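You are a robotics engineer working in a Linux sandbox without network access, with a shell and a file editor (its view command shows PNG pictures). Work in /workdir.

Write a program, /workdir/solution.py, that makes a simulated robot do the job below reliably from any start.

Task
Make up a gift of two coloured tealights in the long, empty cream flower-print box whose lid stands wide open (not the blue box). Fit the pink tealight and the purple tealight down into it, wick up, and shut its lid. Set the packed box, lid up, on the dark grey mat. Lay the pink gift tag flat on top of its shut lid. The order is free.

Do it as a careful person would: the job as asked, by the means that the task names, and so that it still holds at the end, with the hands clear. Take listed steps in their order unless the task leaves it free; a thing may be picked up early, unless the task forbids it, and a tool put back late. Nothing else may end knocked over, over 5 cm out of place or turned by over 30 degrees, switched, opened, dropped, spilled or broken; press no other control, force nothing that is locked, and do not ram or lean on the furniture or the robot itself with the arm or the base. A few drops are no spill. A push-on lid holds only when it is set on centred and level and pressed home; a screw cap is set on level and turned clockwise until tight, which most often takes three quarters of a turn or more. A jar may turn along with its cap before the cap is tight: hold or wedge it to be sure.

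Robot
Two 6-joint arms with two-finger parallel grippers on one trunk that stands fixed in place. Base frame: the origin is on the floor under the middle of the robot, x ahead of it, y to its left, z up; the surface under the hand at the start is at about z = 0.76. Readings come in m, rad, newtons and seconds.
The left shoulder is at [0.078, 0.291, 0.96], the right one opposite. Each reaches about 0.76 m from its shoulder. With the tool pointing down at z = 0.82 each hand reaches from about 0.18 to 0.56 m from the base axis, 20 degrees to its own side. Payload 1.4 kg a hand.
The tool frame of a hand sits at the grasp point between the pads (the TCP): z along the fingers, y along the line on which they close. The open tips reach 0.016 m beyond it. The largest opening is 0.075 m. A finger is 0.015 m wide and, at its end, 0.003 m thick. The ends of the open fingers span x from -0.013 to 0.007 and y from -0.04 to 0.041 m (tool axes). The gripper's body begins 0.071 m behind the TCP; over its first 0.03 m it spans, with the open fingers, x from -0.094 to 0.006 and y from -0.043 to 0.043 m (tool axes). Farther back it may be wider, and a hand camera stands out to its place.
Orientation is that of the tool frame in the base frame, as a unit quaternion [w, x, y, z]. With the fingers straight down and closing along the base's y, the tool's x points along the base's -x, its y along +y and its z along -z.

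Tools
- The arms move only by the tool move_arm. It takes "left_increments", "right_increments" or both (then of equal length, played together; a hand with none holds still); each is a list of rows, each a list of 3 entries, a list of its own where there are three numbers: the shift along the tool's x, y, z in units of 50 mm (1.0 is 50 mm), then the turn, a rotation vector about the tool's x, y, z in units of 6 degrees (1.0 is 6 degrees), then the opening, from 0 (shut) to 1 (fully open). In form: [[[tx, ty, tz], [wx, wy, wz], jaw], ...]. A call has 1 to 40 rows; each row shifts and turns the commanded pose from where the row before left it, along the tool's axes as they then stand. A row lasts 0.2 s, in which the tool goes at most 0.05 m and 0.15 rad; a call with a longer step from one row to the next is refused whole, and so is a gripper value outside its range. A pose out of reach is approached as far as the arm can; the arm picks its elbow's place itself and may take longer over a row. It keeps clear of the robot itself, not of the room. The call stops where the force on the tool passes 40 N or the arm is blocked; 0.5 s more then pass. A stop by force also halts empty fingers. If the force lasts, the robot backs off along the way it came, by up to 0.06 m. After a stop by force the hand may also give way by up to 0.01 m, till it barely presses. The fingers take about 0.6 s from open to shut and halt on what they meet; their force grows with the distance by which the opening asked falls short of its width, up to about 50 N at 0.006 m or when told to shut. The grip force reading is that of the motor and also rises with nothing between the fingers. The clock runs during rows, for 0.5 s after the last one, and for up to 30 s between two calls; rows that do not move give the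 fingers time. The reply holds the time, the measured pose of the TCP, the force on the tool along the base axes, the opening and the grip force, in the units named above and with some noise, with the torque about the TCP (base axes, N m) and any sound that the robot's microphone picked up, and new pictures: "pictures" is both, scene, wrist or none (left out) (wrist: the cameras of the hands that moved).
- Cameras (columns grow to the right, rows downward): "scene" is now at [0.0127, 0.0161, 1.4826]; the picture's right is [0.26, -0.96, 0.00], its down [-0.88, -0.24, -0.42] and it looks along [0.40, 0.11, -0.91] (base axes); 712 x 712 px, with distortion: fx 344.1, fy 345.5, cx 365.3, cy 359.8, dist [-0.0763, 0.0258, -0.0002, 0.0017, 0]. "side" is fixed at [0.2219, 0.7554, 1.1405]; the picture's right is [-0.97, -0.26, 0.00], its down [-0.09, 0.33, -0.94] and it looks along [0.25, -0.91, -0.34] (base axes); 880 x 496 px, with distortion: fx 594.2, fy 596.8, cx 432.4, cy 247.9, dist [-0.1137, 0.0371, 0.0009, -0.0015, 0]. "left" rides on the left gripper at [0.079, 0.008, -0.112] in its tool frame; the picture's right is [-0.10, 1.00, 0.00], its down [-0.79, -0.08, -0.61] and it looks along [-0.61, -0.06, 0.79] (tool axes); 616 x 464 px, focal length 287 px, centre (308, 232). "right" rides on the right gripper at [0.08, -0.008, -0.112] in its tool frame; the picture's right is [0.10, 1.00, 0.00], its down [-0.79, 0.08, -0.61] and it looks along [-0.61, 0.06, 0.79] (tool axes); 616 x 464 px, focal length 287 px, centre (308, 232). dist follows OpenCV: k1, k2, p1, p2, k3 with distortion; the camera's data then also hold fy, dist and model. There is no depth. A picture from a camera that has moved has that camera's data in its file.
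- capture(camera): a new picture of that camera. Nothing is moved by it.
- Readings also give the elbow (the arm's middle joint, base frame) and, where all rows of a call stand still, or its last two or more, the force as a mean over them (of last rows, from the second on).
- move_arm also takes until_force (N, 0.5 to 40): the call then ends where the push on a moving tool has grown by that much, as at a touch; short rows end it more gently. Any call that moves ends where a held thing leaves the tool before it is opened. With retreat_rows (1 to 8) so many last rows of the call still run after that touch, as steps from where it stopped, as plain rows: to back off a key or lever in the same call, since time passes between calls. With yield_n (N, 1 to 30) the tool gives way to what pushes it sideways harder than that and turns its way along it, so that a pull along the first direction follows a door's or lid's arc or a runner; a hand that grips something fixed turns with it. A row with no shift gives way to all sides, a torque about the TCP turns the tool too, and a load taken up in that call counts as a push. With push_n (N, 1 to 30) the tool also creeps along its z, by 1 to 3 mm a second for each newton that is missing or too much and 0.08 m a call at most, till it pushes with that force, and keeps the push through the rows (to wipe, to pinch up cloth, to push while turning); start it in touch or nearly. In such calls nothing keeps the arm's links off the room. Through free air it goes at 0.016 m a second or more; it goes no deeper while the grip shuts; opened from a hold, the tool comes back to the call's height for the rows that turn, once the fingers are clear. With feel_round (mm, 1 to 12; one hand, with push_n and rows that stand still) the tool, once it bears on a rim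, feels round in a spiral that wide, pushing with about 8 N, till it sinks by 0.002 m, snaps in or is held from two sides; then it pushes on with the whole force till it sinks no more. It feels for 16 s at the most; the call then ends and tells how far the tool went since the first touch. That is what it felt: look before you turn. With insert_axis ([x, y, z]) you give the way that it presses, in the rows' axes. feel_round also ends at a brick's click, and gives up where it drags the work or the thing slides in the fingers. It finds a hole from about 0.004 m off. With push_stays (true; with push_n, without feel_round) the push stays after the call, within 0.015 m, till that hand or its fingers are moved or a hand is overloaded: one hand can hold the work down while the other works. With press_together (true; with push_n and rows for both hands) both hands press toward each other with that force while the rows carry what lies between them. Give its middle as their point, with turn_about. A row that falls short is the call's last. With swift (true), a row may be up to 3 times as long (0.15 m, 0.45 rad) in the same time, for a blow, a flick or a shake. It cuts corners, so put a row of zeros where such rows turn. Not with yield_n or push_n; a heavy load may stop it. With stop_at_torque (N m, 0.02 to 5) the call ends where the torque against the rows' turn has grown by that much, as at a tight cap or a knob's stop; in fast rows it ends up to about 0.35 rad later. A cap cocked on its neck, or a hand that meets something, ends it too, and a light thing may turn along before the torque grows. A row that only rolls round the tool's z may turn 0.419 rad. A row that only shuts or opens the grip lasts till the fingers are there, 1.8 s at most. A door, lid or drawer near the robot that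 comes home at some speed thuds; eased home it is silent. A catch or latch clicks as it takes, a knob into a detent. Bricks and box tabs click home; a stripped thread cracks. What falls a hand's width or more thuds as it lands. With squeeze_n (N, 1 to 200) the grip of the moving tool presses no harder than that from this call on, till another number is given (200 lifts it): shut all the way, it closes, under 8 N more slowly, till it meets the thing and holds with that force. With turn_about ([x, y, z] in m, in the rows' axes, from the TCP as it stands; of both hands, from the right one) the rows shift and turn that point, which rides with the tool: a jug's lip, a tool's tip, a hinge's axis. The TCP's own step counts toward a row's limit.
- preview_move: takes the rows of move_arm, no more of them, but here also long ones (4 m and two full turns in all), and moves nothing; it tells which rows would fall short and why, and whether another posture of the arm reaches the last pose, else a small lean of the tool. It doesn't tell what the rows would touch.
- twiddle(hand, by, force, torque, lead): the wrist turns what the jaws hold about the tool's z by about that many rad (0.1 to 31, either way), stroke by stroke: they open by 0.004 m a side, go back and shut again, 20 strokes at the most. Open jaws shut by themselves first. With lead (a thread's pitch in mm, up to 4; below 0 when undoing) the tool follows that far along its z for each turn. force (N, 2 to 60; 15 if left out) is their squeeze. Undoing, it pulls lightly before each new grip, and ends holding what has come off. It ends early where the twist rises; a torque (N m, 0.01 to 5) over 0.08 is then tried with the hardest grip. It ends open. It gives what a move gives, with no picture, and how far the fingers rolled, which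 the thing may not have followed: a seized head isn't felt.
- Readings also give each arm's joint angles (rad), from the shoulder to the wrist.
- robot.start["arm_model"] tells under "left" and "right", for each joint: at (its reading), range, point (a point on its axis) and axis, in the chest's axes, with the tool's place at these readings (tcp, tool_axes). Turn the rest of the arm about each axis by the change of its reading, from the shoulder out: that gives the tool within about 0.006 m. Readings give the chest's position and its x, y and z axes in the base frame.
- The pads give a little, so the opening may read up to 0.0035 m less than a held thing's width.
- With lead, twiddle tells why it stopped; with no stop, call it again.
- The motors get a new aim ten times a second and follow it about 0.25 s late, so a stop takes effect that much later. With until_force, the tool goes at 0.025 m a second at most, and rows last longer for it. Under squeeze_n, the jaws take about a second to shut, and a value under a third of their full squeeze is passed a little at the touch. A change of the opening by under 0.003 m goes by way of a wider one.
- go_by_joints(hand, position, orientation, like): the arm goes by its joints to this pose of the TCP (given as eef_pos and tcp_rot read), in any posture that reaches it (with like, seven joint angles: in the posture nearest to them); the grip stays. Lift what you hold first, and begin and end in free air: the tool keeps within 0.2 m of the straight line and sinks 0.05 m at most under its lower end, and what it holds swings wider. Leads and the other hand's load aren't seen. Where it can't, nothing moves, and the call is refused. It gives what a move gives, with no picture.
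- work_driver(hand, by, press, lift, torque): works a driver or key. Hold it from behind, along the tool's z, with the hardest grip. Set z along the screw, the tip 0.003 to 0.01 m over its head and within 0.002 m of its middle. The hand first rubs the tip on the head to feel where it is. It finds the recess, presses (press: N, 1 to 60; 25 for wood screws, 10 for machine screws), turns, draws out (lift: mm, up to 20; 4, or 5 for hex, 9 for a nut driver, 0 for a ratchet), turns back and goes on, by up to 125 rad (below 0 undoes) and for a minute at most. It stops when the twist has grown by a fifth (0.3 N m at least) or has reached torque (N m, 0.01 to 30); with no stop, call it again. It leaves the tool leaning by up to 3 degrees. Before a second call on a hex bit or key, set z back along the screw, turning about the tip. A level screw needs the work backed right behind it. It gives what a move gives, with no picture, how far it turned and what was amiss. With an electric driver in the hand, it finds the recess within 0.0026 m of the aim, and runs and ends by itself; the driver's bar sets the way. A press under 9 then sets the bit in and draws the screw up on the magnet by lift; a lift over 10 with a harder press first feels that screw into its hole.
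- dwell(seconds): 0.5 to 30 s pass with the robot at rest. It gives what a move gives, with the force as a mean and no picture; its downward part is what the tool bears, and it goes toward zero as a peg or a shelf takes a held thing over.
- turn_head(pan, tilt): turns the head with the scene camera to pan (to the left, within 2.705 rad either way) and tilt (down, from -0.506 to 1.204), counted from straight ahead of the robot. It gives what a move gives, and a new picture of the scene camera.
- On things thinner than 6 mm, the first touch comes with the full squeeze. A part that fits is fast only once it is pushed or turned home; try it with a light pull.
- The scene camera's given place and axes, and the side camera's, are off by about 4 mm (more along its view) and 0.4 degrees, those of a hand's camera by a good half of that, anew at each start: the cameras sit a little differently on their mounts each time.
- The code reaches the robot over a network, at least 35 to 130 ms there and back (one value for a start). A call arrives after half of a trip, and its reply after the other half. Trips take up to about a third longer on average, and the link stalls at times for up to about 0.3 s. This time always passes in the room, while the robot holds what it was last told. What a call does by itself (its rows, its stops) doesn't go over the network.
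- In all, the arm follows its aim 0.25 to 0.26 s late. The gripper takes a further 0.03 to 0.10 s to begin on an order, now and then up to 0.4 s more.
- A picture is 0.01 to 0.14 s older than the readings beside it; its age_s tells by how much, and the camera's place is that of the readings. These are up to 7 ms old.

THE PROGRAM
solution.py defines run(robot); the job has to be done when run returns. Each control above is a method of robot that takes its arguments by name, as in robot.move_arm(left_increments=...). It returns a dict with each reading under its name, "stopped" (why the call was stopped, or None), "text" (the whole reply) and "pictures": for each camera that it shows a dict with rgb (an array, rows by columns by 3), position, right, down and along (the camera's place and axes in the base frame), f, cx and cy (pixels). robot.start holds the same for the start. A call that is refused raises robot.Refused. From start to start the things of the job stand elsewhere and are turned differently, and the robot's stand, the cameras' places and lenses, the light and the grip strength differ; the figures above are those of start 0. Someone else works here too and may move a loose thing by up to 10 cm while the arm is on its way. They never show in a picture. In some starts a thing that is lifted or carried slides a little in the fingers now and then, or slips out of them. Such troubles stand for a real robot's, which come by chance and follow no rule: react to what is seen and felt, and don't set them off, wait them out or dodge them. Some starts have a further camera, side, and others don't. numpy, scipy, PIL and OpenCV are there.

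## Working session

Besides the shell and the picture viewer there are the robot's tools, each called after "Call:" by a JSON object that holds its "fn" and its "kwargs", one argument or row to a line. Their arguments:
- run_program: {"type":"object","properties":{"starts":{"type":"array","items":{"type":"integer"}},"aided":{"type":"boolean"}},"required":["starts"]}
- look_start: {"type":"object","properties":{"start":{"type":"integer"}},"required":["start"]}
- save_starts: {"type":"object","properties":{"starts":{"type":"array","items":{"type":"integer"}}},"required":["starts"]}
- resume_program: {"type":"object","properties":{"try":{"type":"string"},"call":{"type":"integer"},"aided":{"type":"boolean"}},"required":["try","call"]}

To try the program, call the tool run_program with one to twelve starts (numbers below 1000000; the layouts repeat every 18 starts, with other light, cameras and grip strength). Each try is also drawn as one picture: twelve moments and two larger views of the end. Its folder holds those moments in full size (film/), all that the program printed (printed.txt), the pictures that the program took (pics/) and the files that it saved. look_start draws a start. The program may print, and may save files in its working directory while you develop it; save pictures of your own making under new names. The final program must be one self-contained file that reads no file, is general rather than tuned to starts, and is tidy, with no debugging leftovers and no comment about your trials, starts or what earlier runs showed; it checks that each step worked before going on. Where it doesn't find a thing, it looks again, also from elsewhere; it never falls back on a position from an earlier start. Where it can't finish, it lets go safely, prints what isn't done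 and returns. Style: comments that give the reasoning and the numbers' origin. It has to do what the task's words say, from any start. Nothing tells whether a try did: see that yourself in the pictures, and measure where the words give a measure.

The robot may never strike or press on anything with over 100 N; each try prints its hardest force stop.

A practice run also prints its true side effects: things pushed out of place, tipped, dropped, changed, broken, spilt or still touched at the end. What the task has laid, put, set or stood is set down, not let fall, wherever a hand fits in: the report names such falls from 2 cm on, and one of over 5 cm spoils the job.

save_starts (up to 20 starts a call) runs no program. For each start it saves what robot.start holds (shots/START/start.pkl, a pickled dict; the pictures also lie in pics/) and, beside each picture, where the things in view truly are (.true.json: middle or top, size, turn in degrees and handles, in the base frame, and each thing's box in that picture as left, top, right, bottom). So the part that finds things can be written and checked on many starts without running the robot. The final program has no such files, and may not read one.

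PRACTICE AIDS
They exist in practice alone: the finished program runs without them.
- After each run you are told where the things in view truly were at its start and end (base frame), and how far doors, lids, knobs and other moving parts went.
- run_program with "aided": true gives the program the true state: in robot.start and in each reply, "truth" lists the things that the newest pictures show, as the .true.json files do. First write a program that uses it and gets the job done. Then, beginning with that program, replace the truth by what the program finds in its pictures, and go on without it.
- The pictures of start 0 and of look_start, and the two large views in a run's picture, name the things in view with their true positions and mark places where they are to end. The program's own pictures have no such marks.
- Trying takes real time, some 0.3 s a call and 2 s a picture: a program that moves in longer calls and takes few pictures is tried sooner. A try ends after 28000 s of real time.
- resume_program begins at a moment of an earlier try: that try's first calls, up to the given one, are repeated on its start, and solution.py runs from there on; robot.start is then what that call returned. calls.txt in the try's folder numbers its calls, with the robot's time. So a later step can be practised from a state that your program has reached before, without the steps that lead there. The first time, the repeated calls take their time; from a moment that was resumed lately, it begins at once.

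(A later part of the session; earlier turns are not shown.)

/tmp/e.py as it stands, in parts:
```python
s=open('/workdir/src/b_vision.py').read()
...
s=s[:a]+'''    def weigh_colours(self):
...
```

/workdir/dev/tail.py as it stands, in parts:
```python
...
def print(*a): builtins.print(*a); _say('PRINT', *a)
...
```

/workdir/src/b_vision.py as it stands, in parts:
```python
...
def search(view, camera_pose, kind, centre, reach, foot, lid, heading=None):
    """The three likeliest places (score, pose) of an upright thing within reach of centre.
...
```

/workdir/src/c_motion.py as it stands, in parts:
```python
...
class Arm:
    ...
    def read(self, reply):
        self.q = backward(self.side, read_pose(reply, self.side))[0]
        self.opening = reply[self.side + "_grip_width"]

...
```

Call:
{"fn": "run_program", "kwargs": {
  "starts": [36,35,227,277],
  "aided": true
}}

```text
start 36: the program ran to its end; ended at 373 s after 141 calls; force stops 0; side effects: none; picture: runs/039_start36/film.png
truly, at the start (base frame, m): tealight middle [0.5, -0.063, 0.772], turned -110.0 degrees; flowered gift box top [0.485, 0.055, 0.766], turned 99.0 degrees; tealight middle [0.516, 0.274, 0.767], turned -159.0 degrees; flowered gift box lid middle [0.455, 0.05, 0.805], turned to 120.2 degrees (shut 0.0, open 135.0); flowered gift box middle [0.485, 0.055, 0.774], turned 99.0 degrees; piercing mat top [0.312, 0.18, 0.769], turned 148.0 degrees; chipboard tag middle [0.333, -0.18, 0.761], turned 6.0 degrees; piercing mat middle [0.312, 0.18, 0.764], turned 152.0 degrees; ribbon middle [0.55, 0.137, 0.771], its own corners [[0.52, 0.152, 0.776], [0.52, 0.152, 0.767], [0.531, 0.107, 0.767], [0.53, 0.107, 0.776]], 13% lying open; peach ribbon spool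 middle [0.552, 0.137, 0.771], turned -90.0 degrees; chipboard tag middle [0.465, 0.4, 0.761], turned -82.0 degrees; peach paper sheet middle [0.495, -0.4, 0.76], its own corners [[0.417, -0.298, 0.761], [0.425, -0.508, 0.76], [0.573, -0.502, 0.76], [0.565, -0.293, 0.76]], 100% lying open; paper piercer middle [0.582, 0.034, 0.77], turned -64.0 degrees; grid pad middle [0.57, 0.002, 0.762], turned -90.0 degrees; chipboard tag middle [0.54, 0.41, 0.761], turned -96.0 degrees; bead pot lid middle [0.66, 0.257, 0.784], turned -90.0 degrees
truly, at the end (base frame, m): tealight middle [0.342, 0.183, 0.777], turned -50.0 degrees; flowered gift box top [0.312, 0.183, 0.77], turned 0.0 degrees; tealight middle [0.277, 0.185, 0.777], turned -56.0 degrees; flowered gift box lid middle [0.312, 0.181, 0.788], turned to -0.0 degrees (shut 0.0, open 135.0); flowered gift box middle [0.312, 0.183, 0.778], turned 0.0 degrees; piercing mat top [0.312, 0.18, 0.769], turned 148.0 degrees; chipboard tag middle [0.3, 0.186, 0.79], turned -179.0 degrees; powdered tag middle [0.455, -0.625, 0.761], turned -85.0 degrees; score board middle [0.5, 0.604, 0.767], turned -90.0 degrees; chipboard tag middle [0.465, 0.4, 0.761], turned -82.0 degrees; peach paper sheet middle [0.495, -0.4, 0.76], its own corners [[0.417, -0.298, 0.761], [0.425, -0.508, 0.76], [0.573, -0.502, 0.76], [0.565, -0.293, 0.76]], 100% lying open
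truly, parts that move: flowered gift box lid turns from 0 (shut) to 135 (open) degrees: 120.2 at the start, -0 to 135 on the way, -0 at the end; press crank turns from 0 (shut) to 360 (open) degrees: -0 at the start, -0 to -0 on the way, -0 at the end; green gift box lid turns from 0 (shut) to 135 (open) degrees: -0 at the start, -0 to -0 on the way, -0 at the end
The gift is made up.

start 35: the program ran to its end; ended at 315 s after 121 calls; force stops 0; side effects: none; picture: runs/039_start35/film.png
truly, at the start (base frame, m): tealight middle [0.497, -0.159, 0.772], turned -180.0 degrees; flowered gift box top [0.535, -0.045, 0.766], turned 99.0 degrees; tealight middle [0.582, 0.187, 0.767], turned -4.0 degrees; flowered gift box lid middle [0.505, -0.05, 0.805], turned to 120.2 degrees (shut 0.0, open 135.0); flowered gift box middle [0.535, -0.045, 0.774], turned 99.0 degrees; piercing mat top [0.327, -0.085, 0.769], turned -18.0 degrees; chipboard tag middle [0.356, -0.209, 0.761], turned 38.0 degrees; piercing mat middle [0.327, -0.085, 0.764], turned -14.0 degrees; bone folder middle [0.579, -0.207, 0.768], turned -148.0 degrees; ball stylus middle [0.609, -0.232, 0.77], turned -164.0 degrees; grid pad middle [0.62, -0.098, 0.762], turned -90.0 degrees; paper piercer middle [0.632, -0.066, 0.77], turned -64.0 degrees; ribbon middle [0.6, 0.037, 0.771], its own corners [[0.57, 0.052, 0.776], [0.57, 0.052, 0.767], [0.581, 0.007, 0.767], [0.58, 0.007, 0.776]], 13% lying open; peach ribbon spool middle [0.602, 0.037, 0.771], turned -90.0 degrees; tape runner middle [0.685, -0.278, 0.773], turned 6.0 degrees; finished gift middle [0.696, -0.142, 0.782], turned -132.0 degrees
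truly, at the end (base frame, m): tealight middle [0.346, -0.064, 0.777], turned 105.0 degrees; flowered gift box top [0.324, -0.085, 0.77], turned -135.0 degrees; tealight middle [0.297, -0.112, 0.777], turned -33.0 degrees; flowered gift box lid middle [0.322, -0.083, 0.788], turned to -0.0 degrees (shut 0.0, open 135.0); flowered gift box middle [0.324, -0.085, 0.778], turned -135.0 degrees; piercing mat top [0.327, -0.085, 0.769], turned -18.0 degrees; chipboard tag middle [0.325, -0.081, 0.79], turned 45.0 degrees; score board middle [0.55, 0.504, 0.767], turned -90.0 degrees; powdered tag middle [0.505, -0.725, 0.761], turned -85.0 degrees
truly, parts that move: flowered gift box lid turns from 0 (shut) to 135 (open) degrees: 120.2 at the start, -0 to 131.9 on the way, -0 at the end
The gift is made up.

start 227: the program ran to its end; ended at 308 s after 115 calls; force stops 0; side effects: none; picture: runs/039_start227/film.png
truly, at the start (base frame, m): tealight middle [0.515, -0.069, 0.772], turned 41.0 degrees; flowered gift box top [0.485, 0.055, 0.766], turned 99.0 degrees; tealight middle [0.415, 0.28, 0.767], turned 1.0 degrees; flowered gift box lid middle [0.455, 0.05, 0.805], turned to 120.2 degrees (shut 0.0, open 135.0); flowered gift box middle [0.485, 0.055, 0.774], turned 99.0 degrees; piercing mat top [0.279, 0.166, 0.769], turned -136.0 degrees; chipboard tag middle [0.281, 0.011, 0.761], turned -32.0 degrees; piercing mat middle [0.279, 0.166, 0.764], turned -132.0 degrees; peach paper sheet middle [0.495, -0.4, 0.76], its own corners [[0.417, -0.298, 0.761], [0.425, -0.508, 0.76], [0.573, -0.502, 0.76], [0.565, -0.293, 0.76]], 100% lying open; powdered tag middle [0.455, -0.625, 0.761], turned -85.0 degrees; ribbon middle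 [0.55, 0.137, 0.771], its own corners [[0.52, 0.152, 0.776], [0.52, 0.152, 0.767], [0.531, 0.107, 0.767], [0.53, 0.107, 0.776]], 13% lying open; peach ribbon spool middle [0.552, 0.137, 0.771], turned -90.0 degrees; chipboard tag middle [0.465, 0.4, 0.761], turned -82.0 degrees; rubber stamp middle [0.63, -0.44, 0.773], turned -80.0 degrees; glue stick middle [0.64, -0.53, 0.808], turned -90.0 degrees; ink pad lid middle [0.64, -0.34, 0.773], turned -90.0 degrees
truly, at the end (base frame, m): tealight middle [0.251, 0.183, 0.777], turned 78.0 degrees; flowered gift box top [0.281, 0.166, 0.77], turned -30.0 degrees; tealight middle [0.305, 0.151, 0.777], turned 106.0 degrees; flowered gift box lid middle [0.28, 0.164, 0.788], turned to -0.0 degrees (shut 0.0, open 135.0); flowered gift box middle [0.281, 0.166, 0.778], turned -30.0 degrees; piercing mat top [0.279, 0.166, 0.769], turned -136.0 degrees; chipboard tag middle [0.282, 0.167, 0.79], turned -29.0 degrees; powdered tag middle [0.455, -0.625, 0.761], turned -85.0 degrees; chipboard tag middle [0.465, 0.4, 0.761], turned -82.0 degrees; score board middle [0.5, 0.604, 0.767], turned -90.0 degrees; peach paper sheet middle [0.495, -0.4, 0.76], its own corners [[0.417, -0.298, 0.761], [0.425, -0.508, 0.76], [0.573, -0.502, 0.76], [0.565, -0.293, 0.76]], 100% lying open
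truly, parts that move: flowered gift box lid turns from 0 (shut) to 135 (open) degrees: 120.2 at the start, -0 to 129.3 on the way, -0 at the end; green gift box lid turns from 0 (shut) to 135 (open) degrees: -0 at the start, -0 to -0 on the way, -0 at the end
The gift is made up.

start 277: the program ran to its end; ended at 316 s after 121 calls; force stops 0; side effects: none; picture: runs/039_start277/film.png
truly, at the start (base frame, m): tealight middle [0.505, -0.065, 0.772], turned 175.0 degrees; flowered gift box top [0.485, 0.055, 0.766], turned 99.0 degrees; tealight middle [0.5, 0.253, 0.767], turned 160.0 degrees; flowered gift box lid middle [0.455, 0.05, 0.805], turned to 120.2 degrees (shut 0.0, open 135.0); flowered gift box middle [0.485, 0.055, 0.774], turned 99.0 degrees; piercing mat top [0.299, 0.052, 0.769], turned -159.0 degrees; chipboard tag middle [0.249, -0.162, 0.761], turned 99.0 degrees; piercing mat middle [0.299, 0.052, 0.764], turned -155.0 degrees; ribbon middle [0.55, 0.137, 0.771], its own corners [[0.52, 0.152, 0.776], [0.52, 0.152, 0.767], [0.531, 0.107, 0.767], [0.53, 0.107, 0.776]], 13% lying open; peach ribbon spool middle [0.552, 0.137, 0.771], turned -90.0 degrees; peach paper sheet middle [0.495, -0.4, 0.76], its own corners [[0.417, -0.298, 0.761], [0.425, -0.508, 0.76], [0.573, -0.502, 0.76], [0.565, -0.293, 0.76]], 100% lying open; chipboard tag middle [0.465, 0.4, 0.761], turned -82.0 degrees; powdered tag middle [0.455, -0.625, 0.761], turned -85.0 degrees; chipboard tag middle [0.54, 0.41, 0.761], turned -96.0 degrees; paper piercer middle [0.582, 0.034, 0.77], turned -64.0 degrees; grid pad middle [0.57, 0.002, 0.762], turned -90.0 degrees
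truly, at the end (base frame, m): tealight middle [0.277, 0.078, 0.777], turned -170.0 degrees; flowered gift box top [0.298, 0.053, 0.77], turned -46.0 degrees; tealight middle [0.325, 0.028, 0.777], turned -143.0 degrees; flowered gift box lid middle [0.297, 0.052, 0.788], turned to -0.0 degrees (shut 0.0, open 135.0); flowered gift box middle [0.298, 0.053, 0.778], turned -46.0 degrees; piercing mat top [0.299, 0.052, 0.769], turned -159.0 degrees; chipboard tag middle [0.295, 0.059, 0.79], turned 134.0 degrees; powdered tag middle [0.455, -0.625, 0.761], turned -85.0 degrees; score board middle [0.5, 0.604, 0.767], turned -90.0 degrees; chipboard tag middle [0.465, 0.4, 0.761], turned -82.0 degrees; peach paper sheet middle [0.495, -0.4, 0.76], its own corners [[0.417, -0.298, 0.761], [0.425, -0.508, 0.76], [0.573, -0.502, 0.76], [0.565, -0.293, 0.76]], 100% lying open
truly, parts that move: flowered gift box lid turns from 0 (shut) to 135 (open) degrees: 120.2 at the start, -0 to 132.7 on the way, -0 at the end
The gift is made up.
```

```bash
cd /workdir && cat dev/x_drop.py; ls runs | awk -F_ '{print $1}' | uniq -c | tail -14; for r in runs/032_start37 runs/032_start42; do grep -n "take . *.* tag\|== put .* tag\|!!\|PRINT" $r/out.txt | cut -c1-170; done
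```

```text
# my own faults, to try the recovery: chosen by the layout
_PLANS = {(0.312, 0.180): [('pink', 'over'), ('purple', 'over'), ('tag', 'edge2')],
          (0.288, 0.065): [('tag', 'edge')],
          (0.290, 0.095): [('box', 'over'), ('pink', 'over'), ('tag', 'edge3')],
          (0.299, 0.052): [('purple', 'over'), ('tag', 'edge4')]}
_put = Job.put; _F = {}
def _faulty(s, side, name, goals):
    if 'plan' not in _F:
        m = s.world.thing('mat')[:2, 3]; _F['plan'] = dict(_PLANS[min(_PLANS, key=lambda k: np.linalg.norm(m - k))])
    mode = _F['plan'].pop(name, None)
    if mode is None: return _put(s, side, name, goals)
    _say('PRINT FAULT', name, mode)
    if mode.startswith('miss'):
        off = 0.007 if mode == 'miss' else -0.007
        return _put(s, side, name, [g._replace(place=pose((0, off, 0.008)) @ g.place) for g in goals])
    goal = best_put(s.world, side, name, s.grip._replace(tool=inverse(s.world.hold(name))), goals)[1]
    P, ap = place_of(s.world, goal); T = shifted(P, ap) @ inverse(s.world.hold(name))
    if mode == 'mid':
        a, b = s.arms[side].q, s.world.readings(side, T)[0]; z = s.tool(side)[2, 3]
        T = s.world.tool(side, (a + b) / 2); T[2, 3] = z + 0.01
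    if mode.startswith('edge'): T = shifted(T, s.world.thing('box')[:3, 1] * {'edge': 0.028, 'edge2': 0.045, 'edge3': -0.024, 'edge4': -0.06}[mode])
    if mode == 'near': T = shifted(P, Z * 0.035) @ inverse(s.world.hold(name))
    s.travel(side, T); arm = s.arms[side]
    arm.grip(arm.opening + 0.014); arm.grip(0); arm.lost = True
    raise Setback('dropped on purpose')
Job.put = _faulty
      2 022
      4 023
      1 024
      4 025
      1 026
      4 027
      6 028
      6 029
      4 030
      4 031
     12 032
      8 037
      4 038
      4 039
173:   !! 92 click None
185:== take right tag lean 0 at [-0.  0. 16.] call 96
195:== put right tag call 105
216:== take left tag lean 0 at [-0.  0. 16.] call 116
232:== put left tag call 125
233:   !! 126 None stopped in row 23 (left hand): the held thing left the tool; the commanded pose is now the measured one
235:PRINT Looking afresh: the left arm stopped: stopped in row 23 (left hand): the held thing left the tool; the commanded pose is now the measured one
247:== take left tag lean 0 at [-0.  0. 16.] call 130
263:== put left tag call 139
264:   !! 140 None stopped in row 12 (left hand): the held thing left the tool; the commanded pose is now the measured one
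266:PRINT Looking afresh: the left arm stopped: stopped in row 12 (left hand): the held thing left the tool; the commanded pose is now the measured one
283:== take left tag lean 0 at [-18.   0.  16.] call 144
299:== put left tag call 153
321:PRINT The gift is made up.
184:   !! 90 click None
195:== take right tag lean 0 at [-0.  0. 16.] call 94
204:== put right tag call 102
205:   !! 103 None stopped in row 12 (right hand): the held thing left the tool; the commanded pose is now the measured one
207:PRINT Looking afresh: the right arm stopped: stopped in row 12 (right hand): the held thing left the tool; the commanded pose is now the measured one
219:== take right tag lean 0 at [-0.  0. 16.] call 107
230:== put right tag call 117
254:PRINT The gift is made up.
```

```bash
cd /workdir && sed -n '/== take left tag\|== take right tag/,$p' runs/032_start37/out.txt | grep -v "scene\|search" | cut -c1-200 | head -70
```

```text
== take right tag lean 0 at [-0.  0. 16.] call 96
   97 line r to [ 312.9 -190.7  838.6] err [-1.3  1.1  0.6] rot [ 0.4  0.1 -0.1] f [0.2, -2.1, 2.8] w 0.0665
      fit 98 right tag 1.00/44 s3 d [ 0.9 -1.  -2. ] at [ 314.  -191.8  760.6] tilt 0.9 yaw 151.4 truth-est [-1.   6.8 -0.6] tilt 0
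   99 line r to [ 313.8 -191.7  798.6] err [-1.2 -0.6 -0.8] rot [-0.3  0.3  0.4] f [0.5, -0.6, 3.2] w 0.0665
      fit 100 right tag 1.00/41 s4 d [ 0.1 -0.3 -0.2] at [ 314.1 -192.   760.4] tilt 0.9 yaw 151.4 truth-est [-1.1  7.  -0.4] tilt 0
   101 line r to [ 313.9 -191.9  798.4] err [-1.   0.2 -0.5] rot [-0.2 -0.1  0.1] f [3.4, 1.5, -2.5] w 0.0665
   102 line r to [ 313.9 -191.9  772.4] err [ 1.8 -1.4  5.1] rot [-0.  -0.1 -0.2] f [-2.1, -0.7, 5.8] w 0.0664
   103 grip (0,) -> 0.0494 moved [0.1 0.  0. ] f [-1.0, 0.0, 5.1]
   104 line r to [ 313.9 -191.9  810.4] err [ 2.1 -0.7  0.3] rot [ 0.2 -0.2 -0. ] f [1.6, 1.0, -3.6] w 0.0494
      fit 105 right tag 1.00/21 s1 d [ 0.3 -0.8 -0.6] at [ 314.8 -192.2  793.6] tilt 1.0 yaw -28.6 truth-est [-0.8  7.2 -0.6] tilt 0
== put right tag call 105
   106 line r to [321.1   1.3 807.7] err [0.5 0.  0.3] rot [-0.  -0.  -0.4] f [-1.9, -3.3, 1.4] w 0.0494
      fit 107 right tag 1.00/21 s1 d [-0.9 -0.2 -0. ] at [319.6  -0.2 790.4] tilt 0.2 yaw 29.3 truth-est [-2.6  6.2 -0.4] tilt 0
      fit 107 right mat 0.86/21 s1 d [-0.  0.  0.] at [309.6 222.2 760. ] tilt 0.1 yaw 168.7 truth-est [-6.6  4.8 -0. ] tilt 0
      fit 107 right box 0.64/39 s0 d [ 0.   0.1 -0.1] at [305.4 222.1 768.5] tilt 0.1 yaw 164.7 lid 0 truth-est [-0.4  2.9  0.5] tilt 0 BAD
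   108 line r to [322.    1.5 787.8] err [ 0.3 -0.   1.1] rot [-0.  -0.2  0.2] f [-3.0, -3.3, 2.0] w 0.0494
      fit 109 right tag 1.00/21 s0 d [0.2 0.2 0.4] at [320.7  -0.2 771.3] tilt 0.2 yaw 30.4 truth-est [-2.7  6.2 -1.3] tilt 0
      fit 109 right mat 1.00/15 s0 d [-0.  0.  0.] at [309.6 222.2 760. ] tilt 0.1 yaw 168.7 truth-est [-6.6  4.8 -0. ] tilt 0
      fit 109 right box 0.59/34 s1 d [ 0.   0.1 -0.1] at [305.4 222.1 768.5] tilt 0.1 yaw 164.7 lid 0 truth-est [-0.4  2.9  0.5] tilt 0 BAD
   110 line r to [321.8   1.2 787.4] err [-0.1 -1.  -2. ] rot [-0.3  0.1  0. ] f [-4.1, -5.8, 1.6] w 0.0494
   111 line r to [321.8   1.2 787.4] err [-0.5 -0.2 -2. ] rot [0.1 0.1 0. ] f [2.8, 2.9, -2.9] w 0.0494
   112 line r to [321.8   1.2 776.4] err [-0.1 -0.2  1.9] rot [-0.1  0.3  0. ] f [-1.4, -1.8, 1.7] w 0.0494
== release ['right'] call 112 t=276
   113 grip (0.062,) -> 0.0625 moved [-0.3  1.7  0.3] f [0.6, 1.5, 1.9]
   114 line r to [321.4   2.7 828.6] err [ 1.4  0.1 -0.3] rot [-0.3  0.2 -0. ] f [-0.6, -1.2, -2.1] w 0.0625
== survey [] call 114 t=279
   115 line r to [ 152.3 -553.7  976. ] err [ 0.3  0.5 -0. ] rot [-0.1 -0.2  0.2] f [1.9, -6.4, 1.8] w 0.0625
== lay_tag [] call 116 t=287
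== take left tag lean 0 at [-0.  0. 16.] call 116
   117 line l to [320.3  -0.  836. ] err [-1.2 -1.2  2.9] rot [-0.9 -0.  -0.2] f [-3.2, 2.2, 1.6] w 0.0666
      fit 118 left mat 1.00/22 s0 d [-0. -0. -0.] at [309.5 222.2 760. ] tilt 0.0 yaw 168.7 truth-est [-6.5  4.8 -0. ] tilt 0
      fit 118 left box 0.75/40 s0 d [ 0.1  0.1 -0.2] at [305.5 222.1 768.4] tilt 0.1 yaw 164.8 lid 0 truth-est [-0.5  2.9  0.6] tilt 0
      fit 118 left tag 1.00/44 s0 d [ 0. -0.  0.] at [320.4  -0.  760. ] tilt 0.0 yaw 30.0 truth-est [-3.4  6.  -0. ] tilt 0
   119 line l to [320.4  -0.1 798. ] err [ 0.2  0.3 -3.6] rot [0.3 0.  0. ] f [-2.9, 2.4, 2.2] w 0.0666
      fit 120 left mat 1.00/14 s0 d [ 0.  -0.  -0.1] at [309.5 222.2 760. ] tilt 0.0 yaw 168.7 truth-est [-6.5  4.8  0. ] tilt 0
      fit 120 left box 0.64/25 s1 d [ 0.1  0.1 -0.3] at [305.5 222.1 768.3] tilt 0.2 yaw 164.7 lid 0 truth-est [-0.5  2.9  0.7] tilt 0 BAD
      fit 120 left tag 1.00/41 s1 d [ 0.1 -0.  -0. ] at [320.4  -0.1 760. ] tilt 0.0 yaw 30.0 truth-est [-3.4  6.1 -0. ] tilt 0
   121 line l to [320.4  -0.1 798. ] err [-0.9 -0.5 -0.3] rot [0.4 0.2 0.1] f [-1.3, 0.6, -2.2] w 0.0666
   122 line l to [320.4  -0.1 772. ] err [2.6 0.1 4.7] rot [-0.2 -0.1  0.1] f [0.3, -0.5, 3.6] w 0.0666
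   123 grip (0,) -> 0.0493 moved [-1.4  0.9  0.1] f [-1.8, 1.3, 3.9]
   124 line l to [320.4  -0.1 810. ] err [ 1.2  2.1 -0.4] rot [-0.3  0.2  0. ] f [2.1, -1.1, -2.2] w 0.0493
      fit 125 left tag 1.00/19 s0 d [-0.3 -0.3 -0.2] at [320.    1.  792.7] tilt 0.1 yaw 30.2 truth-est [-4.   6.  -0.7] tilt 0
      fit 125 left mat 1.00/20 s1 d [ 0.  -0.  -0.1] at [309.5 222.1 760. ] tilt 0.0 yaw 168.7 truth-est [-6.5  4.9  0. ] tilt 0
      fit 125 left box 0.60/40 s1 d [ 0.1  0.1 -0.2] at [305.5 222.1 768.3] tilt 0.2 yaw 164.8 lid 0 truth-est [-0.5  2.9  0.7] tilt 0 BAD
== put left tag call 125
   !! 126 None stopped in row 23 (left hand): the held thing left the tool; the commanded pose is now the measured one
   TEXT 126 stopped in row 23 (left hand): the held thing left the tool; the commanded pose is now the measured one
PRINT Looking afresh: the left arm stopped: stopped in row 23 (left hand): the held thing left the tool; the commanded pose is now the measured one
   127 grip (0,) -> 0.0071 moved [0.2 0.4 0.1] f [-2.7, 1.4, -1.8]
   128 grip (0.0191,) -> 0.0189 moved [ 0.  -0.3 -0.2] f [-1.9, 1.1, 0.1]
== survey [] call 128 t=313
   129 line l to [152.3 553.7 976. ] err [ 1.2 -0.6 -1.9] rot [-0.2  0.4 -0. ] f [0.5, -0.6, -2.2] w 0.0189
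== lay_tag [] call 130 t=320
== take left tag lean 0 at [-0.  0. 16.] call 130
   131 line l to [325.5 117.8 838.6] err [ 1.6 -0.5  0.3] rot [-0.2  0.1  0.1] f [0.4, -0.1, 0.9] w 0.0659
      fit 132 left mat 1.00/56 s2 d [ 0.1  0.  -0.1] at [309.5 222.1 759.9] tilt 0.1 yaw 168.7 truth-est [-6.5  4.9  0.1] tilt 0
      fit 132 left box 0.96/76 s2 d [ 0.1  0.  -0.1] at [305.5 222.  768.4] tilt 0.1 yaw 164.8 lid 0 truth-est [-0.5  3.   0.6] tilt 0
      fit 132 left tag 1.00/44 s1 d [ 0.4  0.2 -1.5] at [325.9 118.  761.2] tilt 0.1 yaw 6.3 truth-est [-4.9  6.  -1.2] tilt 0
   133 line l to [325.9 118.  799.2] err [-0.4  0.7 -0.5] rot [-0.  -0.1  0. ] f [-0.2, -0.7, 1.9] w 0.0659
      fit 134 left mat 1.00/40 s0 d [ 0. -0. -0.] at [309.6 222.1 759.9] tilt 0.0 yaw 168.7 truth-est [-6.6  4.9  0.1] tilt 0
      fit 134 left box 1.00/60 s1 d [-0. -0.  0.] at [305.5 222.  768.5] tilt 0.2 yaw 164.8 lid 0 truth-est [-0.5  3.   0.5] tilt 0
      fit 134 left tag 1.00/39 s0 d [ 0.2  0.  -0.6] at [326.1 118.  760.6] tilt 0.2 yaw 6.3 truth-est [-5.1  6.  -0.6] tilt 0
   135 line l to [326.  118.  798.6] err [-1.1 -0.4 -0.4] rot [ 0.1  0.3 -0.2] f [-2.7, 1.9, -0.5] w 0.0659
   136 line l to [326.  118.  772.6] err [ 2.  -1.3  4.6] rot [-0.2 -0.1 -0.1] f [1.7, -1.1, 6.0] w 0.0658
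   137 grip (0,) -> 0.0492 moved [-0.5  0.9 -0.3] f [0.4, -0.2, 4.5]
   138 line l to [326.  118.  810.6] err [ 0.6 -0.3 -1.8] rot [-0.   0.1  0.1] f [0.7, 0.1, -3.8] w 0.0492
      fit 139 left tag 1.00/19 s0 d [ 0.3 -0.2 -0.6] at [325.4 117.4 791.8] tilt 0.3 yaw 6.6 truth-est [-4.4  6.6  0.2] tilt 0
      fit 139 left mat 0.98/46 s1 d [ 0. -0.  0.] at [309.6 222.1 759.9] tilt 0.0 yaw 168.7 truth-est [-6.6  4.9  0.1] tilt 0
      fit 139 left box 0.97/72 s0 d [-0. -0.  0.] at [305.5 221.9 768.5] tilt 0.3 yaw 164.8 lid 0 truth-est [-0.5  3.1  0.5] tilt 0
== put left tag call 139
```

```bash
cd /workdir && cat > dev/slides.py <<'E'
import glob,re,sys,pickle,numpy as np
exec(open('/workdir/src/a_geometry.py').read());exec(open('/workdir/src/b_vision.py').read())
for r in sorted(sum([glob.glob(f'runs/{n}_*') for n in sys.argv[1:]],[])):
    L=open(r+'/out.txt').read().split('\n');out=[];name=None;k=0
    for l in L:
        m=re.match(r'== put (\w+) (\w+)',l)
        if m: name=m[2];k=0;out.append('|'+name[:4]);continue
        if l.startswith('=='): name=None
        if name and 'left the tool' in l and '!!' in l: out.append('SLIP'+re.search(r'row \d+',l)[0][3:])
        m=re.match(r'\s+fit \d+ \w+ (\w+) \S+ s(\d+) d \[(.*?)\]',l)
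        if name and m and m[1]==name:
            d=np.linalg.norm(np.array(m[3].split(),float)); out.append(f'{d:.1f}'+('*' if d>1.5 else '')+('B' if 'BAD' in l else ''))
    print(r[5:],*out)
E
python3 dev/slides.py 027 028 029 032 039
```

```text
027_start16 |box 1.0 0.1 |pink 0.9 0.7 |purp 2.0* 0.5 |tag 1.6* 1.1
027_start2 |box 2.6* 0.3 |pink 1.7* 1.6* |purp 0.4 0.2 |tag 2.5* 1.2
027_start3 |box 1.0 0.2 |pink 1.1 0.7 |purp 0.6 0.6 |tag SLIP 16 |tag 2.3* 0.9
027_start5 |box 0.8 0.4 |pink 1.1 1.1 |purp 1.5* 1.3 |tag 2.0* 0.8
028_start10 |box 0.7 0.3 |pink 0.5 0.5 |purp 1.0 0.8 |tag 1.5* 0.9
028_start12 |box 1.3 0.3 |pink 0.8 0.8 |purp 0.6 0.2 |tag 2.6* 1.1
028_start15 |box 2.3* 0.3 |pink 1.1 1.2 |purp 0.6 1.8*B 8.7*B |purp 1.6* 1.5 |tag 2.9* 0.6
028_start6 |box 3.2* 0.5 |pink 1.1 1.7* |purp 0.6 0.9 |tag 2.5* 1.0
028_start7 |box 1.3 0.2 |pink 1.2 1.5 |purp 0.8 0.3 |tag 2.6* 0.6
028_start9 |box 0.7 0.2 |pink 1.2 0.5 |purp 1.6* 1.2 |tag 3.0* 1.4
029_start26 |box 1.3 0.8 |pink 1.3 1.1 |purp 1.6* 1.2 |box 1.1 1.4 |tag 1.6* |tag 1.5 |tag 2.1* |tag 0.9 |tag 1.5* 0.9
029_start29 |box 0.6 0.2 |pink 0.5 0.2 |purp 0.9 0.8 |tag 1.6* 0.5
029_start31 |box 0.9 0.4 |pink 1.3 1.2 |purp 1.1 0.1 |tag 2.0* 1.0
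029_start32 |box 1.6* 0.1 |pink 0.6 0.5 |purp 1.7* 0.6 |tag 0.1 0.2
029_start33 |box 3.4* 1.0 |pink 0.6 1.7* |purp 1.7* 1.8* |tag 2.4* 0.9
029_start35 |box 4.9* 0.3 |pink 0.7 0.8 |purp 1.2 0.9 |tag 2.9* 0.9
032_start36 |box 0.9 0.1
032_start37 |box 2.5* 0.4 |pink 1.3 1.1 |purp 0.6 1.0 |tag 0.9 0.5 |tag SLIP 23 |tag SLIP 12 |tag 0.0 0.0
032_start38 |box 4.1* 1.4 |pink 1.4 1.4 |purp 1.3 1.4 |tag 1.8* 1.3
032_start39 |box 6.5* 0.7 |pink 0.5 0.9 |purp 1.2 0.8 |tag 1.8* 0.8
032_start40 |box 3.2* 0.5 |pink 2.0* 1.0 |purp 1.4 0.9 |tag 2.1* 0.8
032_start41 |box 2.9* 0.7 |pink 0.8 0.9 |purp 1.2 0.7 |tag 1.9* 0.4
032_start42 |box 1.9* 0.3 |pink 2.8* 1.6* |purp 1.7* 0.7 |tag SLIP 12 |tag 2.3* 1.1
032_start43 |box 3.4*B 3.1*B 3.0*B 3.1*B 3.2*B 3.0*B 2.8*B 3.3*B 27.7* 1.3 |pink 2.8* 0.5 |purp 0.7 0.4 |tag 2.5* 1.0
032_start44 |box 0.3 0.2 |pink 1.6* 0.9 |purp 0.9 0.6 |box 0.8 0.5 |tag 2.0* 0.9
032_start45 |box 2.9* 1.5 |pink 1.0 1.0 |purp 1.1 0.5 |tag 2.7* 1.4
032_start46 |box 2.5* 0.5 |pink 1.4 1.2 |purp 0.4 0.6 |tag 2.4* 0.8
032_start47 |box 0.8 0.3 |pink 7.1* 0.8 |purp 1.0 0.9 |tag 1.4 0.7
039_start227 |box 3.0* 0.3 |pink 0.3 0.4 |purp 0.8 0.7 |tag 1.7* 1.2
039_start277 |box 1.4 0.1 |pink 2.1* 0.8 |purp 0.7 0.7 |tag 1.8* 0.6
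039_start35 |box 4.9* 0.3 |pink 1.4 0.9 |purp 0.4 0.4 |tag 2.8* 1.0
039_start36 |box 1.9* 0.2 |pink 1.6* 1.1 |purp 1.3 0.5 |tag 3.6* 1.1
```

```bash
cd /workdir && for r in runs/039_* runs/032_start3[89] runs/032_start4[0-7]; do echo $r; grep -B6 -A7 "== put .* tag" $r/out.txt | grep "fit .* tag\|!!" | cut -c7-150; done; sed -n '/== put .* pink/,/== release/p' runs/032_start47/out.txt | cut -c1-170;
```

```text
runs/039_start227
fit 104 left tag 1.00/17 s1 d [ 0.5  0.1 -0.1] at [276.9  11.2 792.7] tilt 0.5 yaw -33.4 truth-est [ 4.1  0.8 -1.7] tilt 0
fit 106 left tag 1.00/17 s1 d [-0.5  0.5  1.5] at [275.6 163.4 826.8] tilt 1.4 yaw -30.3 truth-est [ 4.4 -0.4 -1.8] tilt 0
fit 108 left tag 1.00/17 s1 d [-0.4  0.5  1. ] at [278.1 167.7 801.2] tilt 0.3 yaw -30.2 truth-est [ 5.9  0.3 -4.2] tilt 1
runs/039_start277
fit 104 right tag 1.00/41 s1 d [ 0.  -0.1 -0.1] at [ 248.9 -163.9  761.2] tilt 0.5 yaw 99.0 truth-est [ 0.1  1.9 -1.2] tilt 0
fit 109 right tag 1.00/20 s4 d [0.5 2.2 0.7] at [ 253.3 -162.5  797.2] tilt 1.0 yaw -81.4 truth-est [ 0.7  1.5 -2.2] tilt 1
fit 111 right tag 1.00/21 s1 d [-0.3  0.3  1.7] at [296.6  56.4 825.1] tilt 1.5 yaw -45.7 truth-est [-0.6  1.6 -3.1] tilt 1
fit 113 right tag 0.95/20 s0 d [-0.2  0.5  0.3] at [293.6  57.8 798.4] tilt 0.2 yaw -45.5 truth-est [-0.6  1.2 -4.4] tilt 2
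runs/039_start35
fit 109 right tag 1.00/19 s1 d [ 0.   0.5 -0.4] at [ 357.2 -206.8  790.2] tilt 1.1 yaw 37.9 truth-est [-1.2 -0.2  0.8] tilt 0
fit 111 right tag 1.00/19 s2 d [-0.7 -0.9  2.6] at [323.5 -82.  824.1] tilt 1.4 yaw 44.8 truth-est [ 1.5 -2.  -3.1] tilt 1
fit 113 right tag 0.89/19 s0 d [-0.5 -0.2  0.9] at [322.6 -82.3 799.9] tilt 0.3 yaw 45.5 truth-est [ 1.4 -1.7 -4.9] tilt 2
runs/039_start36
fit 123 right tag 1.00/43 s1 d [ 0.1 -0.1 -0.2] at [ 330.5 -180.5  760.2] tilt 0.6 yaw 6.1 truth-est [ 2.5  0.5 -0.2] tilt 0
fit 127 right tag 1.00/29 s1 d [-0.7 -0.6 -0.8] at [ 327.9 -182.7  789.6] tilt 0.8 yaw 6.0 truth-est [ 2.1  0.7 -0.6] tilt 1
fit 130 right tag 1.00/29 s2 d [ 0.9 -0.2  3.5] at [304.  184.5 830.1] tilt 2.4 yaw 179.4 truth-est [ 4.  -0.5 -5.1] tilt 1
fit 132 right tag 0.97/29 s1 d [0.3 0.2 1. ] at [298.5 182.4 793.8] tilt 2.0 yaw -179.9 truth-est [ 1.5 -0.4 -4.8] tilt 2
runs/032_start38
fit 106 left tag 1.00/40 s0 d [-0.  0.  0.] at [263.  -51.7 759.7] tilt 0.4 yaw 60.9 truth-est [-5.  -1.3  0.3] tilt 0
fit 110 left tag 1.00/17 s1 d [ 0.4  0.  -0.1] at [262.3 -50.6 789.7] tilt 1.1 yaw -119.5 truth-est [-5.3 -1.4 -0.7] tilt 1
fit 112 left tag 1.00/19 s2 d [0.6 0.2 1.7] at [277.5 154.7 824.5] tilt 0.9 yaw -52.8 truth-est [-3.5 -2.7 -1.5] tilt 1
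fit 114 left tag 1.00/17 s1 d [-0.1  0.6  1.1] at [274.3 157.4 798.9] tilt 0.2 yaw -51.6 truth-est [-2.3 -2.4 -3.9] tilt 2
runs/032_start39
fit 100 right tag 1.00/42 s0 d [-0.   0.1  0.1] at [ 303.4 -227.7  761.5] tilt 0.4 yaw 65.8 truth-est [-5.4 -0.3 -1.5] tilt 0
fit 105 right tag 1.00/20 s3 d [ 0.6 -0.7 -0.6] at [ 305.5 -228.4  795.6] tilt 0.5 yaw 66.1 truth-est [-5.5  0.4 -1.6] tilt 0
fit 108 right tag 1.00/21 s1 d [-0.2  0.2  1.8] at [250.4 105.  829.5] tilt 1.5 yaw -32.9 truth-est [-3.4 -1.  -2.5] tilt 0
fit 110 right tag 1.00/19 s1 d [-0.3  0.6  0.4] at [249.7 105.2 800.9] tilt 0.2 yaw -33.0 truth-est [-4.7 -2.2 -4.9] tilt 2
runs/032_start40
fit 114 right tag 1.00/19 s3 d [-0.5  1.2  0.5] at [ 239.9 -110.   793.7] tilt 0.6 yaw -31.1 truth-est [ 7.1  2.  -1.7] tilt 0
fit 116 right tag 1.00/19 s1 d [-0.5  0.6  1.9] at [305.5  39.4 825.6] tilt 1.7 yaw -44.9 truth-est [ 6.5  1.6 -3.6] tilt 1
fit 118 right tag 1.00/19 s0 d [-0.3  0.4  0.6] at [304.6  41.4 800.1] tilt 0.4 yaw -44.9 truth-est [ 6.4  0.6 -5.1] tilt 2
runs/032_start41
fit 111 right tag 1.00/40 s3 d [ 0.3 -0.3 -0.5] at [ 309.6 -141.4  760.6] tilt 0.3 yaw 105.9 truth-est [-4.6 -1.6 -0.6] tilt 0
fit 116 right tag 1.00/19 s0 d [-0.2  0.1  0.7] at [ 310.4 -139.7  794.2] tilt 0.1 yaw 105.4 truth-est [-4.4 -2.3 -1.2] tilt 0
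fit 119 right tag 1.00/19 s1 d [-0.9  1.   1.4] at [288.9  68.  828.7] tilt 1.3 yaw -44.4 truth-est [-2.9 -2.  -3.7] tilt 0
fit 121 right tag 1.00/19 s0 d [-0.2 -0.   0.4] at [288.7  67.3 800. ] tilt 0.5 yaw -44.3 truth-est [-3.7 -2.3 -4. ] tilt 1
runs/032_start42
fit 98 right tag 1.00/41 s0 d [-0. -0.  0.] at [ 305.7 -237.2  761.3] tilt 0.9 yaw 10.6 truth-est [ 2.3 -0.8 -1.3] tilt 0
fit 102 right tag 1.00/21 s3 d [-0.1  0.8  0.4] at [ 306.1 -236.7  792.3] tilt 1.6 yaw 10.4 truth-est [ 1.9  0.7 -2.3] tilt 1
103 None stopped in row 12 (right hand): the held thing left the tool; the commanded pose is now the measured one
fit 117 right tag 1.00/21 s3 d [-0.6  0.8 -0.6] at [ 324.4 -178.8  792.3] tilt 0.3 yaw -0.3 truth-est [ 2.6 -1.2 -1.3] tilt 0
fit 119 right tag 1.00/21 s2 d [-0.8  0.2  2.2] at [286.4  95.7 825.9] tilt 1.8 yaw -45.3 truth-est [ 2.6 -0.7 -3.9] tilt 1
fit 121 right tag 1.00/21 s0 d [-0.4  0.1  1. ] at [283.3  98.2 800.4] tilt 0.3 yaw -45.6 truth-est [ 3.7 -1.2 -4.4] tilt 2
runs/032_start43
fit 101 right tag 1.00/42 s2 d [ 0.  -0.1  0. ] at [ 249.3 -160.7  761.4] tilt 0.6 yaw 98.5 truth-est [-0.3 -1.3 -1.4] tilt 0
fit 105 right tag 1.00/18 s1 d [-0.4  2.1 -0.5] at [ 252.2 -161.2  797.9] tilt 1.9 yaw -81.8 truth-est [-0.2 -0.8 -1.9] tilt 2
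fit 107 right tag 1.00/19 s2 d [-0.9  0.4  2.3] at [318.7  66.7 826.4] tilt 1.9 yaw -44.6 truth-est [-0.7 -0.7 -3.4] tilt 0
fit 109 right tag 1.00/19 s0 d [-0.2  0.3  0.9] at [316.9  66.5 797.9] tilt 0.5 yaw -44.5 truth-est [-1.9 -1.5 -4.9] tilt 2
runs/032_start44
fit 120 left tag 1.00/44 s3 d [0. 0. 0.] at [304.2 -41.9 760.8] tilt 0.5 yaw 162.9 truth-est [-2.2 -4.1 -0.8] tilt 0
fit 125 left tag 1.00/30 s0 d [-0.1  0.   1.1] at [303.5 -40.1 791.2] tilt 1.3 yaw -16.7 truth-est [-2.5 -4.9 -3.2] tilt 0
fit 127 left tag 1.00/29 s2 d [-0.7  0.9  1.7] at [224.5 117.3 827.7] tilt 1.0 yaw -75.1 truth-est [-1.5 -5.3 -4.7] tilt 1
fit 129 left tag 1.00/29 s0 d [0.  0.1 0.9] at [222.  116.9 800.3] tilt 1.1 yaw -75.1 truth-est [-1.  -4.9 -6.3] tilt 2
runs/032_start45
fit 102 right tag 1.00/20 s0 d [ 0.1 -0.1 -0.6] at [ 420.2 -205.9  791.7] tilt 1.6 yaw 17.2 truth-est [-0.2 -0.1 -1.7] tilt 1
fit 104 right tag 1.00/20 s2 d [-0.9 -0.7  2.4] at [379.7 -37.4 828.3] tilt 1.8 yaw 30.4 truth-est [ 3.3 -2.6 -2.3] tilt 0
fit 106 right tag 0.95/20 s1 d [-0.4 -0.5  1.3] at [377.9 -35.6 799.4] tilt 0.6 yaw 30.4 truth-est [ 2.1 -1.4 -5.4] tilt 2
runs/032_start46
fit 101 right tag 1.00/44 s2 d [-0. -0.  0.] at [ 413.3 -184.3  759.9] tilt 0.7 yaw 170.5 truth-est [-0.3  1.3  0.1] tilt 0
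fit 106 right tag 1.00/21 s2 d [-0.1 -0.6  0.1] at [ 411.4 -185.1  790.7] tilt 2.2 yaw -9.3 truth-est [ 0.6  0.1 -1.7] tilt 1
fit 108 right tag 1.00/21 s2 d [-0.5  0.2  2.3] at [315.4  35.8 825.7] tilt 2.6 yaw -46.8 truth-est [ 1.6  1.2 -4.7] tilt 1
fit 110 right tag 1.00/21 s0 d [-0.3  0.2  0.7] at [315.1  37.1 801.6] tilt 0.8 yaw -46.5 truth-est [ 0.9  0.9 -5.6] tilt 2
runs/032_start47
fit 108 left tag 1.00/19 s1 d [-0.3 -0.3  0.6] at [274.3  10.7 795.2] tilt 1.4 yaw -32.3 truth-est [ 5.7  0.3 -2.2] tilt 1
fit 110 left tag 1.00/19 s1 d [-0.5  0.1  1.3] at [276.7 165.7 823.9] tilt 1.4 yaw -30.5 truth-est [ 4.3 -0.7 -1.9] tilt 0
fit 112 left tag 1.00/19 s0 d [-0.4 -0.   0.6] at [273.9 169.1 798.4] tilt 0.5 yaw -30.3 truth-est [ 6.1 -1.1 -4.4] tilt 1
== put right pink call 52
   53 line r to [253.1 173.2 833.4] err [1.8 1.1 0.4] rot [-0.2 -0.8 -0.1] f [-0.9, -1.7, 1.3] w 0.0345
      fit 54 right pink 1.00/32 s8 d [-3.8  0.  -6. ] at [245.9 183.6 810.7] tilt 28.1 truth-est [  9.1  -2.6 -11.7] tilt 28
      fit 54 right mat 0.53/45 s1 d [-0.1 -0.1  0.1] at [275.6 167.3 760.2] tilt 0.0 yaw 48.1 truth-est [ 3.4 -1.3 -0.2] tilt 0 BAD
      fit 54 right box 0.89/127 s5 d [-0.1  0.1 -0.3] at [275.6 167.4 768.8] tilt 0.2 yaw 149.7 lid 120 truth-est [ 4.4 -0.4  0.2] tilt 0
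   55 line r to [257.7 175.1 828.3] err [0.4 0.3 1.1] rot [ 0.5 -0.   0.3] f [0.0, -1.5, 1.5] w 0.0345
      fit 56 right pink 1.00/32 s1 d [-0.   0.5 -0.6] at [247.6 183.7 805.9] tilt 28.6 truth-est [  6.4  -0.7 -11.9] tilt 28
      fit 56 right mat 0.59/44 s3 d [ 0.1 -0.2  0.2] at [275.6 166.9 760.3] tilt 0.0 yaw 47.9 truth-est [ 3.4 -0.9 -0.3] tilt 0 BAD
      fit 56 right box 0.91/127 s2 d [-0. -0. -0.] at [275.6 167.4 768.8] tilt 0.3 yaw 149.6 lid 120 truth-est [ 4.4 -0.4  0.2] tilt 0
   57 line r to [257.6 174.8 806.9] err [-1.5  0.7  0.5] rot [0.3 0.1 0.3] f [1.4, 1.4, 1.9] w 0.0345
== release ['right'] call 57 t=178
```

```bash
cd /workdir && for r in runs/030_* runs/031_*; do echo "## $r"; sed -n '/FAULT tag/,$p' $r/out.txt | grep "PRINT\|== take\|grip (0,)\|fit .* tag\|END" | grep -v scene | cut -c1-170 | head -12; done
```

```text
## runs/030_start0
## runs/030_start5
PRINT FAULT tag edge
   107 grip (0,) -> 0.0002 moved [0.2 0.1 0. ] f [-0.2, -0.2, -0.7]
PRINT Looking afresh: dropped on purpose
   108 grip (0,) -> 0.0002 moved [0. 0. 0.] f [0.9, 0.0, 0.0]
PRINT Looking afresh: no hand can bring the tag to its place
PRINT Looking afresh: no hand can bring the tag to its place
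      fit 115 left tag 0.81/26 s5 d [-0.8  1.1  0.9] at [269.1  45.6 770. ] tilt 0.2 yaw -45.1 truth-est [-4.1 -1.6 -1. ] tilt 34
      fit 118 left tag 0.90/20 s2 d [ 0.3  0.1 -0.3] at [269.9  46.1 769.8] tilt 0.4 yaw -45.0 truth-est [-4.9 -2.1 -0.8] tilt 34
      fit 120 left tag 0.75/24 s1 d [ 0.4 -0.1 -1.1] at [271.   44.8 769.1] tilt 0.4 yaw -45.2 truth-est [-6.  -0.8 -0.1] tilt 34
      fit 124 right tag 0.82/22 s1 d [ 0.6  0.3 -1.5] at [269.8  44.4 768.9] tilt 0.6 yaw -45.1 truth-est [-4.8 -0.4  0.1] tilt 34
      fit 127 right tag 0.87/23 s5 d [ 0.7  1.  -1.9] at [269.5  45.6 768.6] tilt 0.5 yaw -45.3 truth-est [-4.5 -1.6  0.4] tilt 34
      fit 129 right tag 0.81/26 s8 d [0.3 1.  1.4] at [269.   45.5 771.8] tilt 1.3 yaw -44.7 truth-est [-4.  -1.5 -2.8] tilt 34
## runs/030_start6
## runs/030_start7
## runs/031_start0
## runs/031_start5
PRINT FAULT tag edge
   112 grip (0,) -> 0.0 moved [0.2 0.1 0. ] f [0.6, -0.2, 0.0]
PRINT Looking afresh: dropped on purpose
   113 grip (0,) -> 0.0 moved [ 0.   0.  -0.1] f [-0.4, -0.1, 0.2]
== take left tag lean 0 at [-0.  0. 16.] call 116
      fit 118 left tag 1.00/36 s1 d [ 0.6  0.2 -1.8] at [261.2  49.7 785.3] tilt 30.4 yaw -46.5 truth-est [  1.8   1.3 -16.3] tilt 31
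      fit 120 left tag 1.00/33 s0 d [ 0.  -0.1 -0.1] at [261.3  49.7 785. ] tilt 31.1 yaw -46.4 truth-est [  1.7   1.3 -16. ] tilt 31
   123 grip (0,) -> 0.0 moved [-0.3  0.3 -5.8] f [-0.1, -0.5, 3.5]
PRINT Looking afresh: the tag is not between the fingers
PRINT Looking afresh: no hand can bring the tag to its place
      fit 129 left tag 1.00/44 s5 d [-0.1  0.6  3.5] at [266.3  52.3 787.3] tilt 24.2 yaw -45.3 truth-est [ -1.3   0.7 -18.3] tilt 30
      fit 132 left tag 0.95/44 s21 d [-0.8  1.  -4.5] at [266.3  53.7 782.4] tilt 28.2 yaw -46.1 truth-est [ -1.3  -0.7 -13.4] tilt 30
## runs/031_start6
## runs/031_start7
PRINT FAULT tag edge4
   106 grip (0,) -> 0.0001 moved [ 0.   0.  -0.1] f [0.7, 0.1, 0.2]
PRINT Looking afresh: dropped on purpose
   107 grip (0,) -> 0.0001 moved [0. 0. 0.] f [0.5, 0.4, -0.1]
== take left tag lean 0 at [-0.  0. 16.] call 110
      fit 112 left tag 1.00/44 s5 d [ 1.1  0.6 -2.1] at [349.3  92.7 766.8] tilt 7.5 yaw -48.0 truth-est [-1.3  5.3 -6.8] tilt 13
      fit 114 left tag 1.00/36 s6 d [-0.1  0.2  0.8] at [349.2  92.9 767.6] tilt 8.8 yaw -48.0 truth-est [-1.2  5.1 -7.6] tilt 13
   117 grip (0,) -> 0.0491 moved [-3.8 -2.9  0.1] f [0.7, -0.4, 3.9]
      fit 119 left tag 1.00/19 s3 d [-0.8  1.3  1.5] at [348.5  95.1 801.3] tilt 5.6 yaw -49.7 truth-est [-0.5  2.9 -1.3] tilt 1
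      fit 121 left tag 1.00/20 s1 d [0.3 0.2 0.7] at [299.7  54.7 823.5] tilt 0.8 yaw -47.3 truth-est [-1.7  3.3 -4.5] tilt 5
      fit 123 left tag 1.00/20 s1 d [-0.2  0.3  0.8] at [299.7  53.9 801.5] tilt 1.2 yaw -46.8 truth-est [-1.7  2.1 -5.5] tilt 5
      fit 128 left tag 1.00/39 s9 d [ 1.1 -0.3  0.2] at [300.5  53.3 788.4] tilt 0.2 yaw -46.9 truth-est [-0.5  4.7  0.6] tilt 0
```

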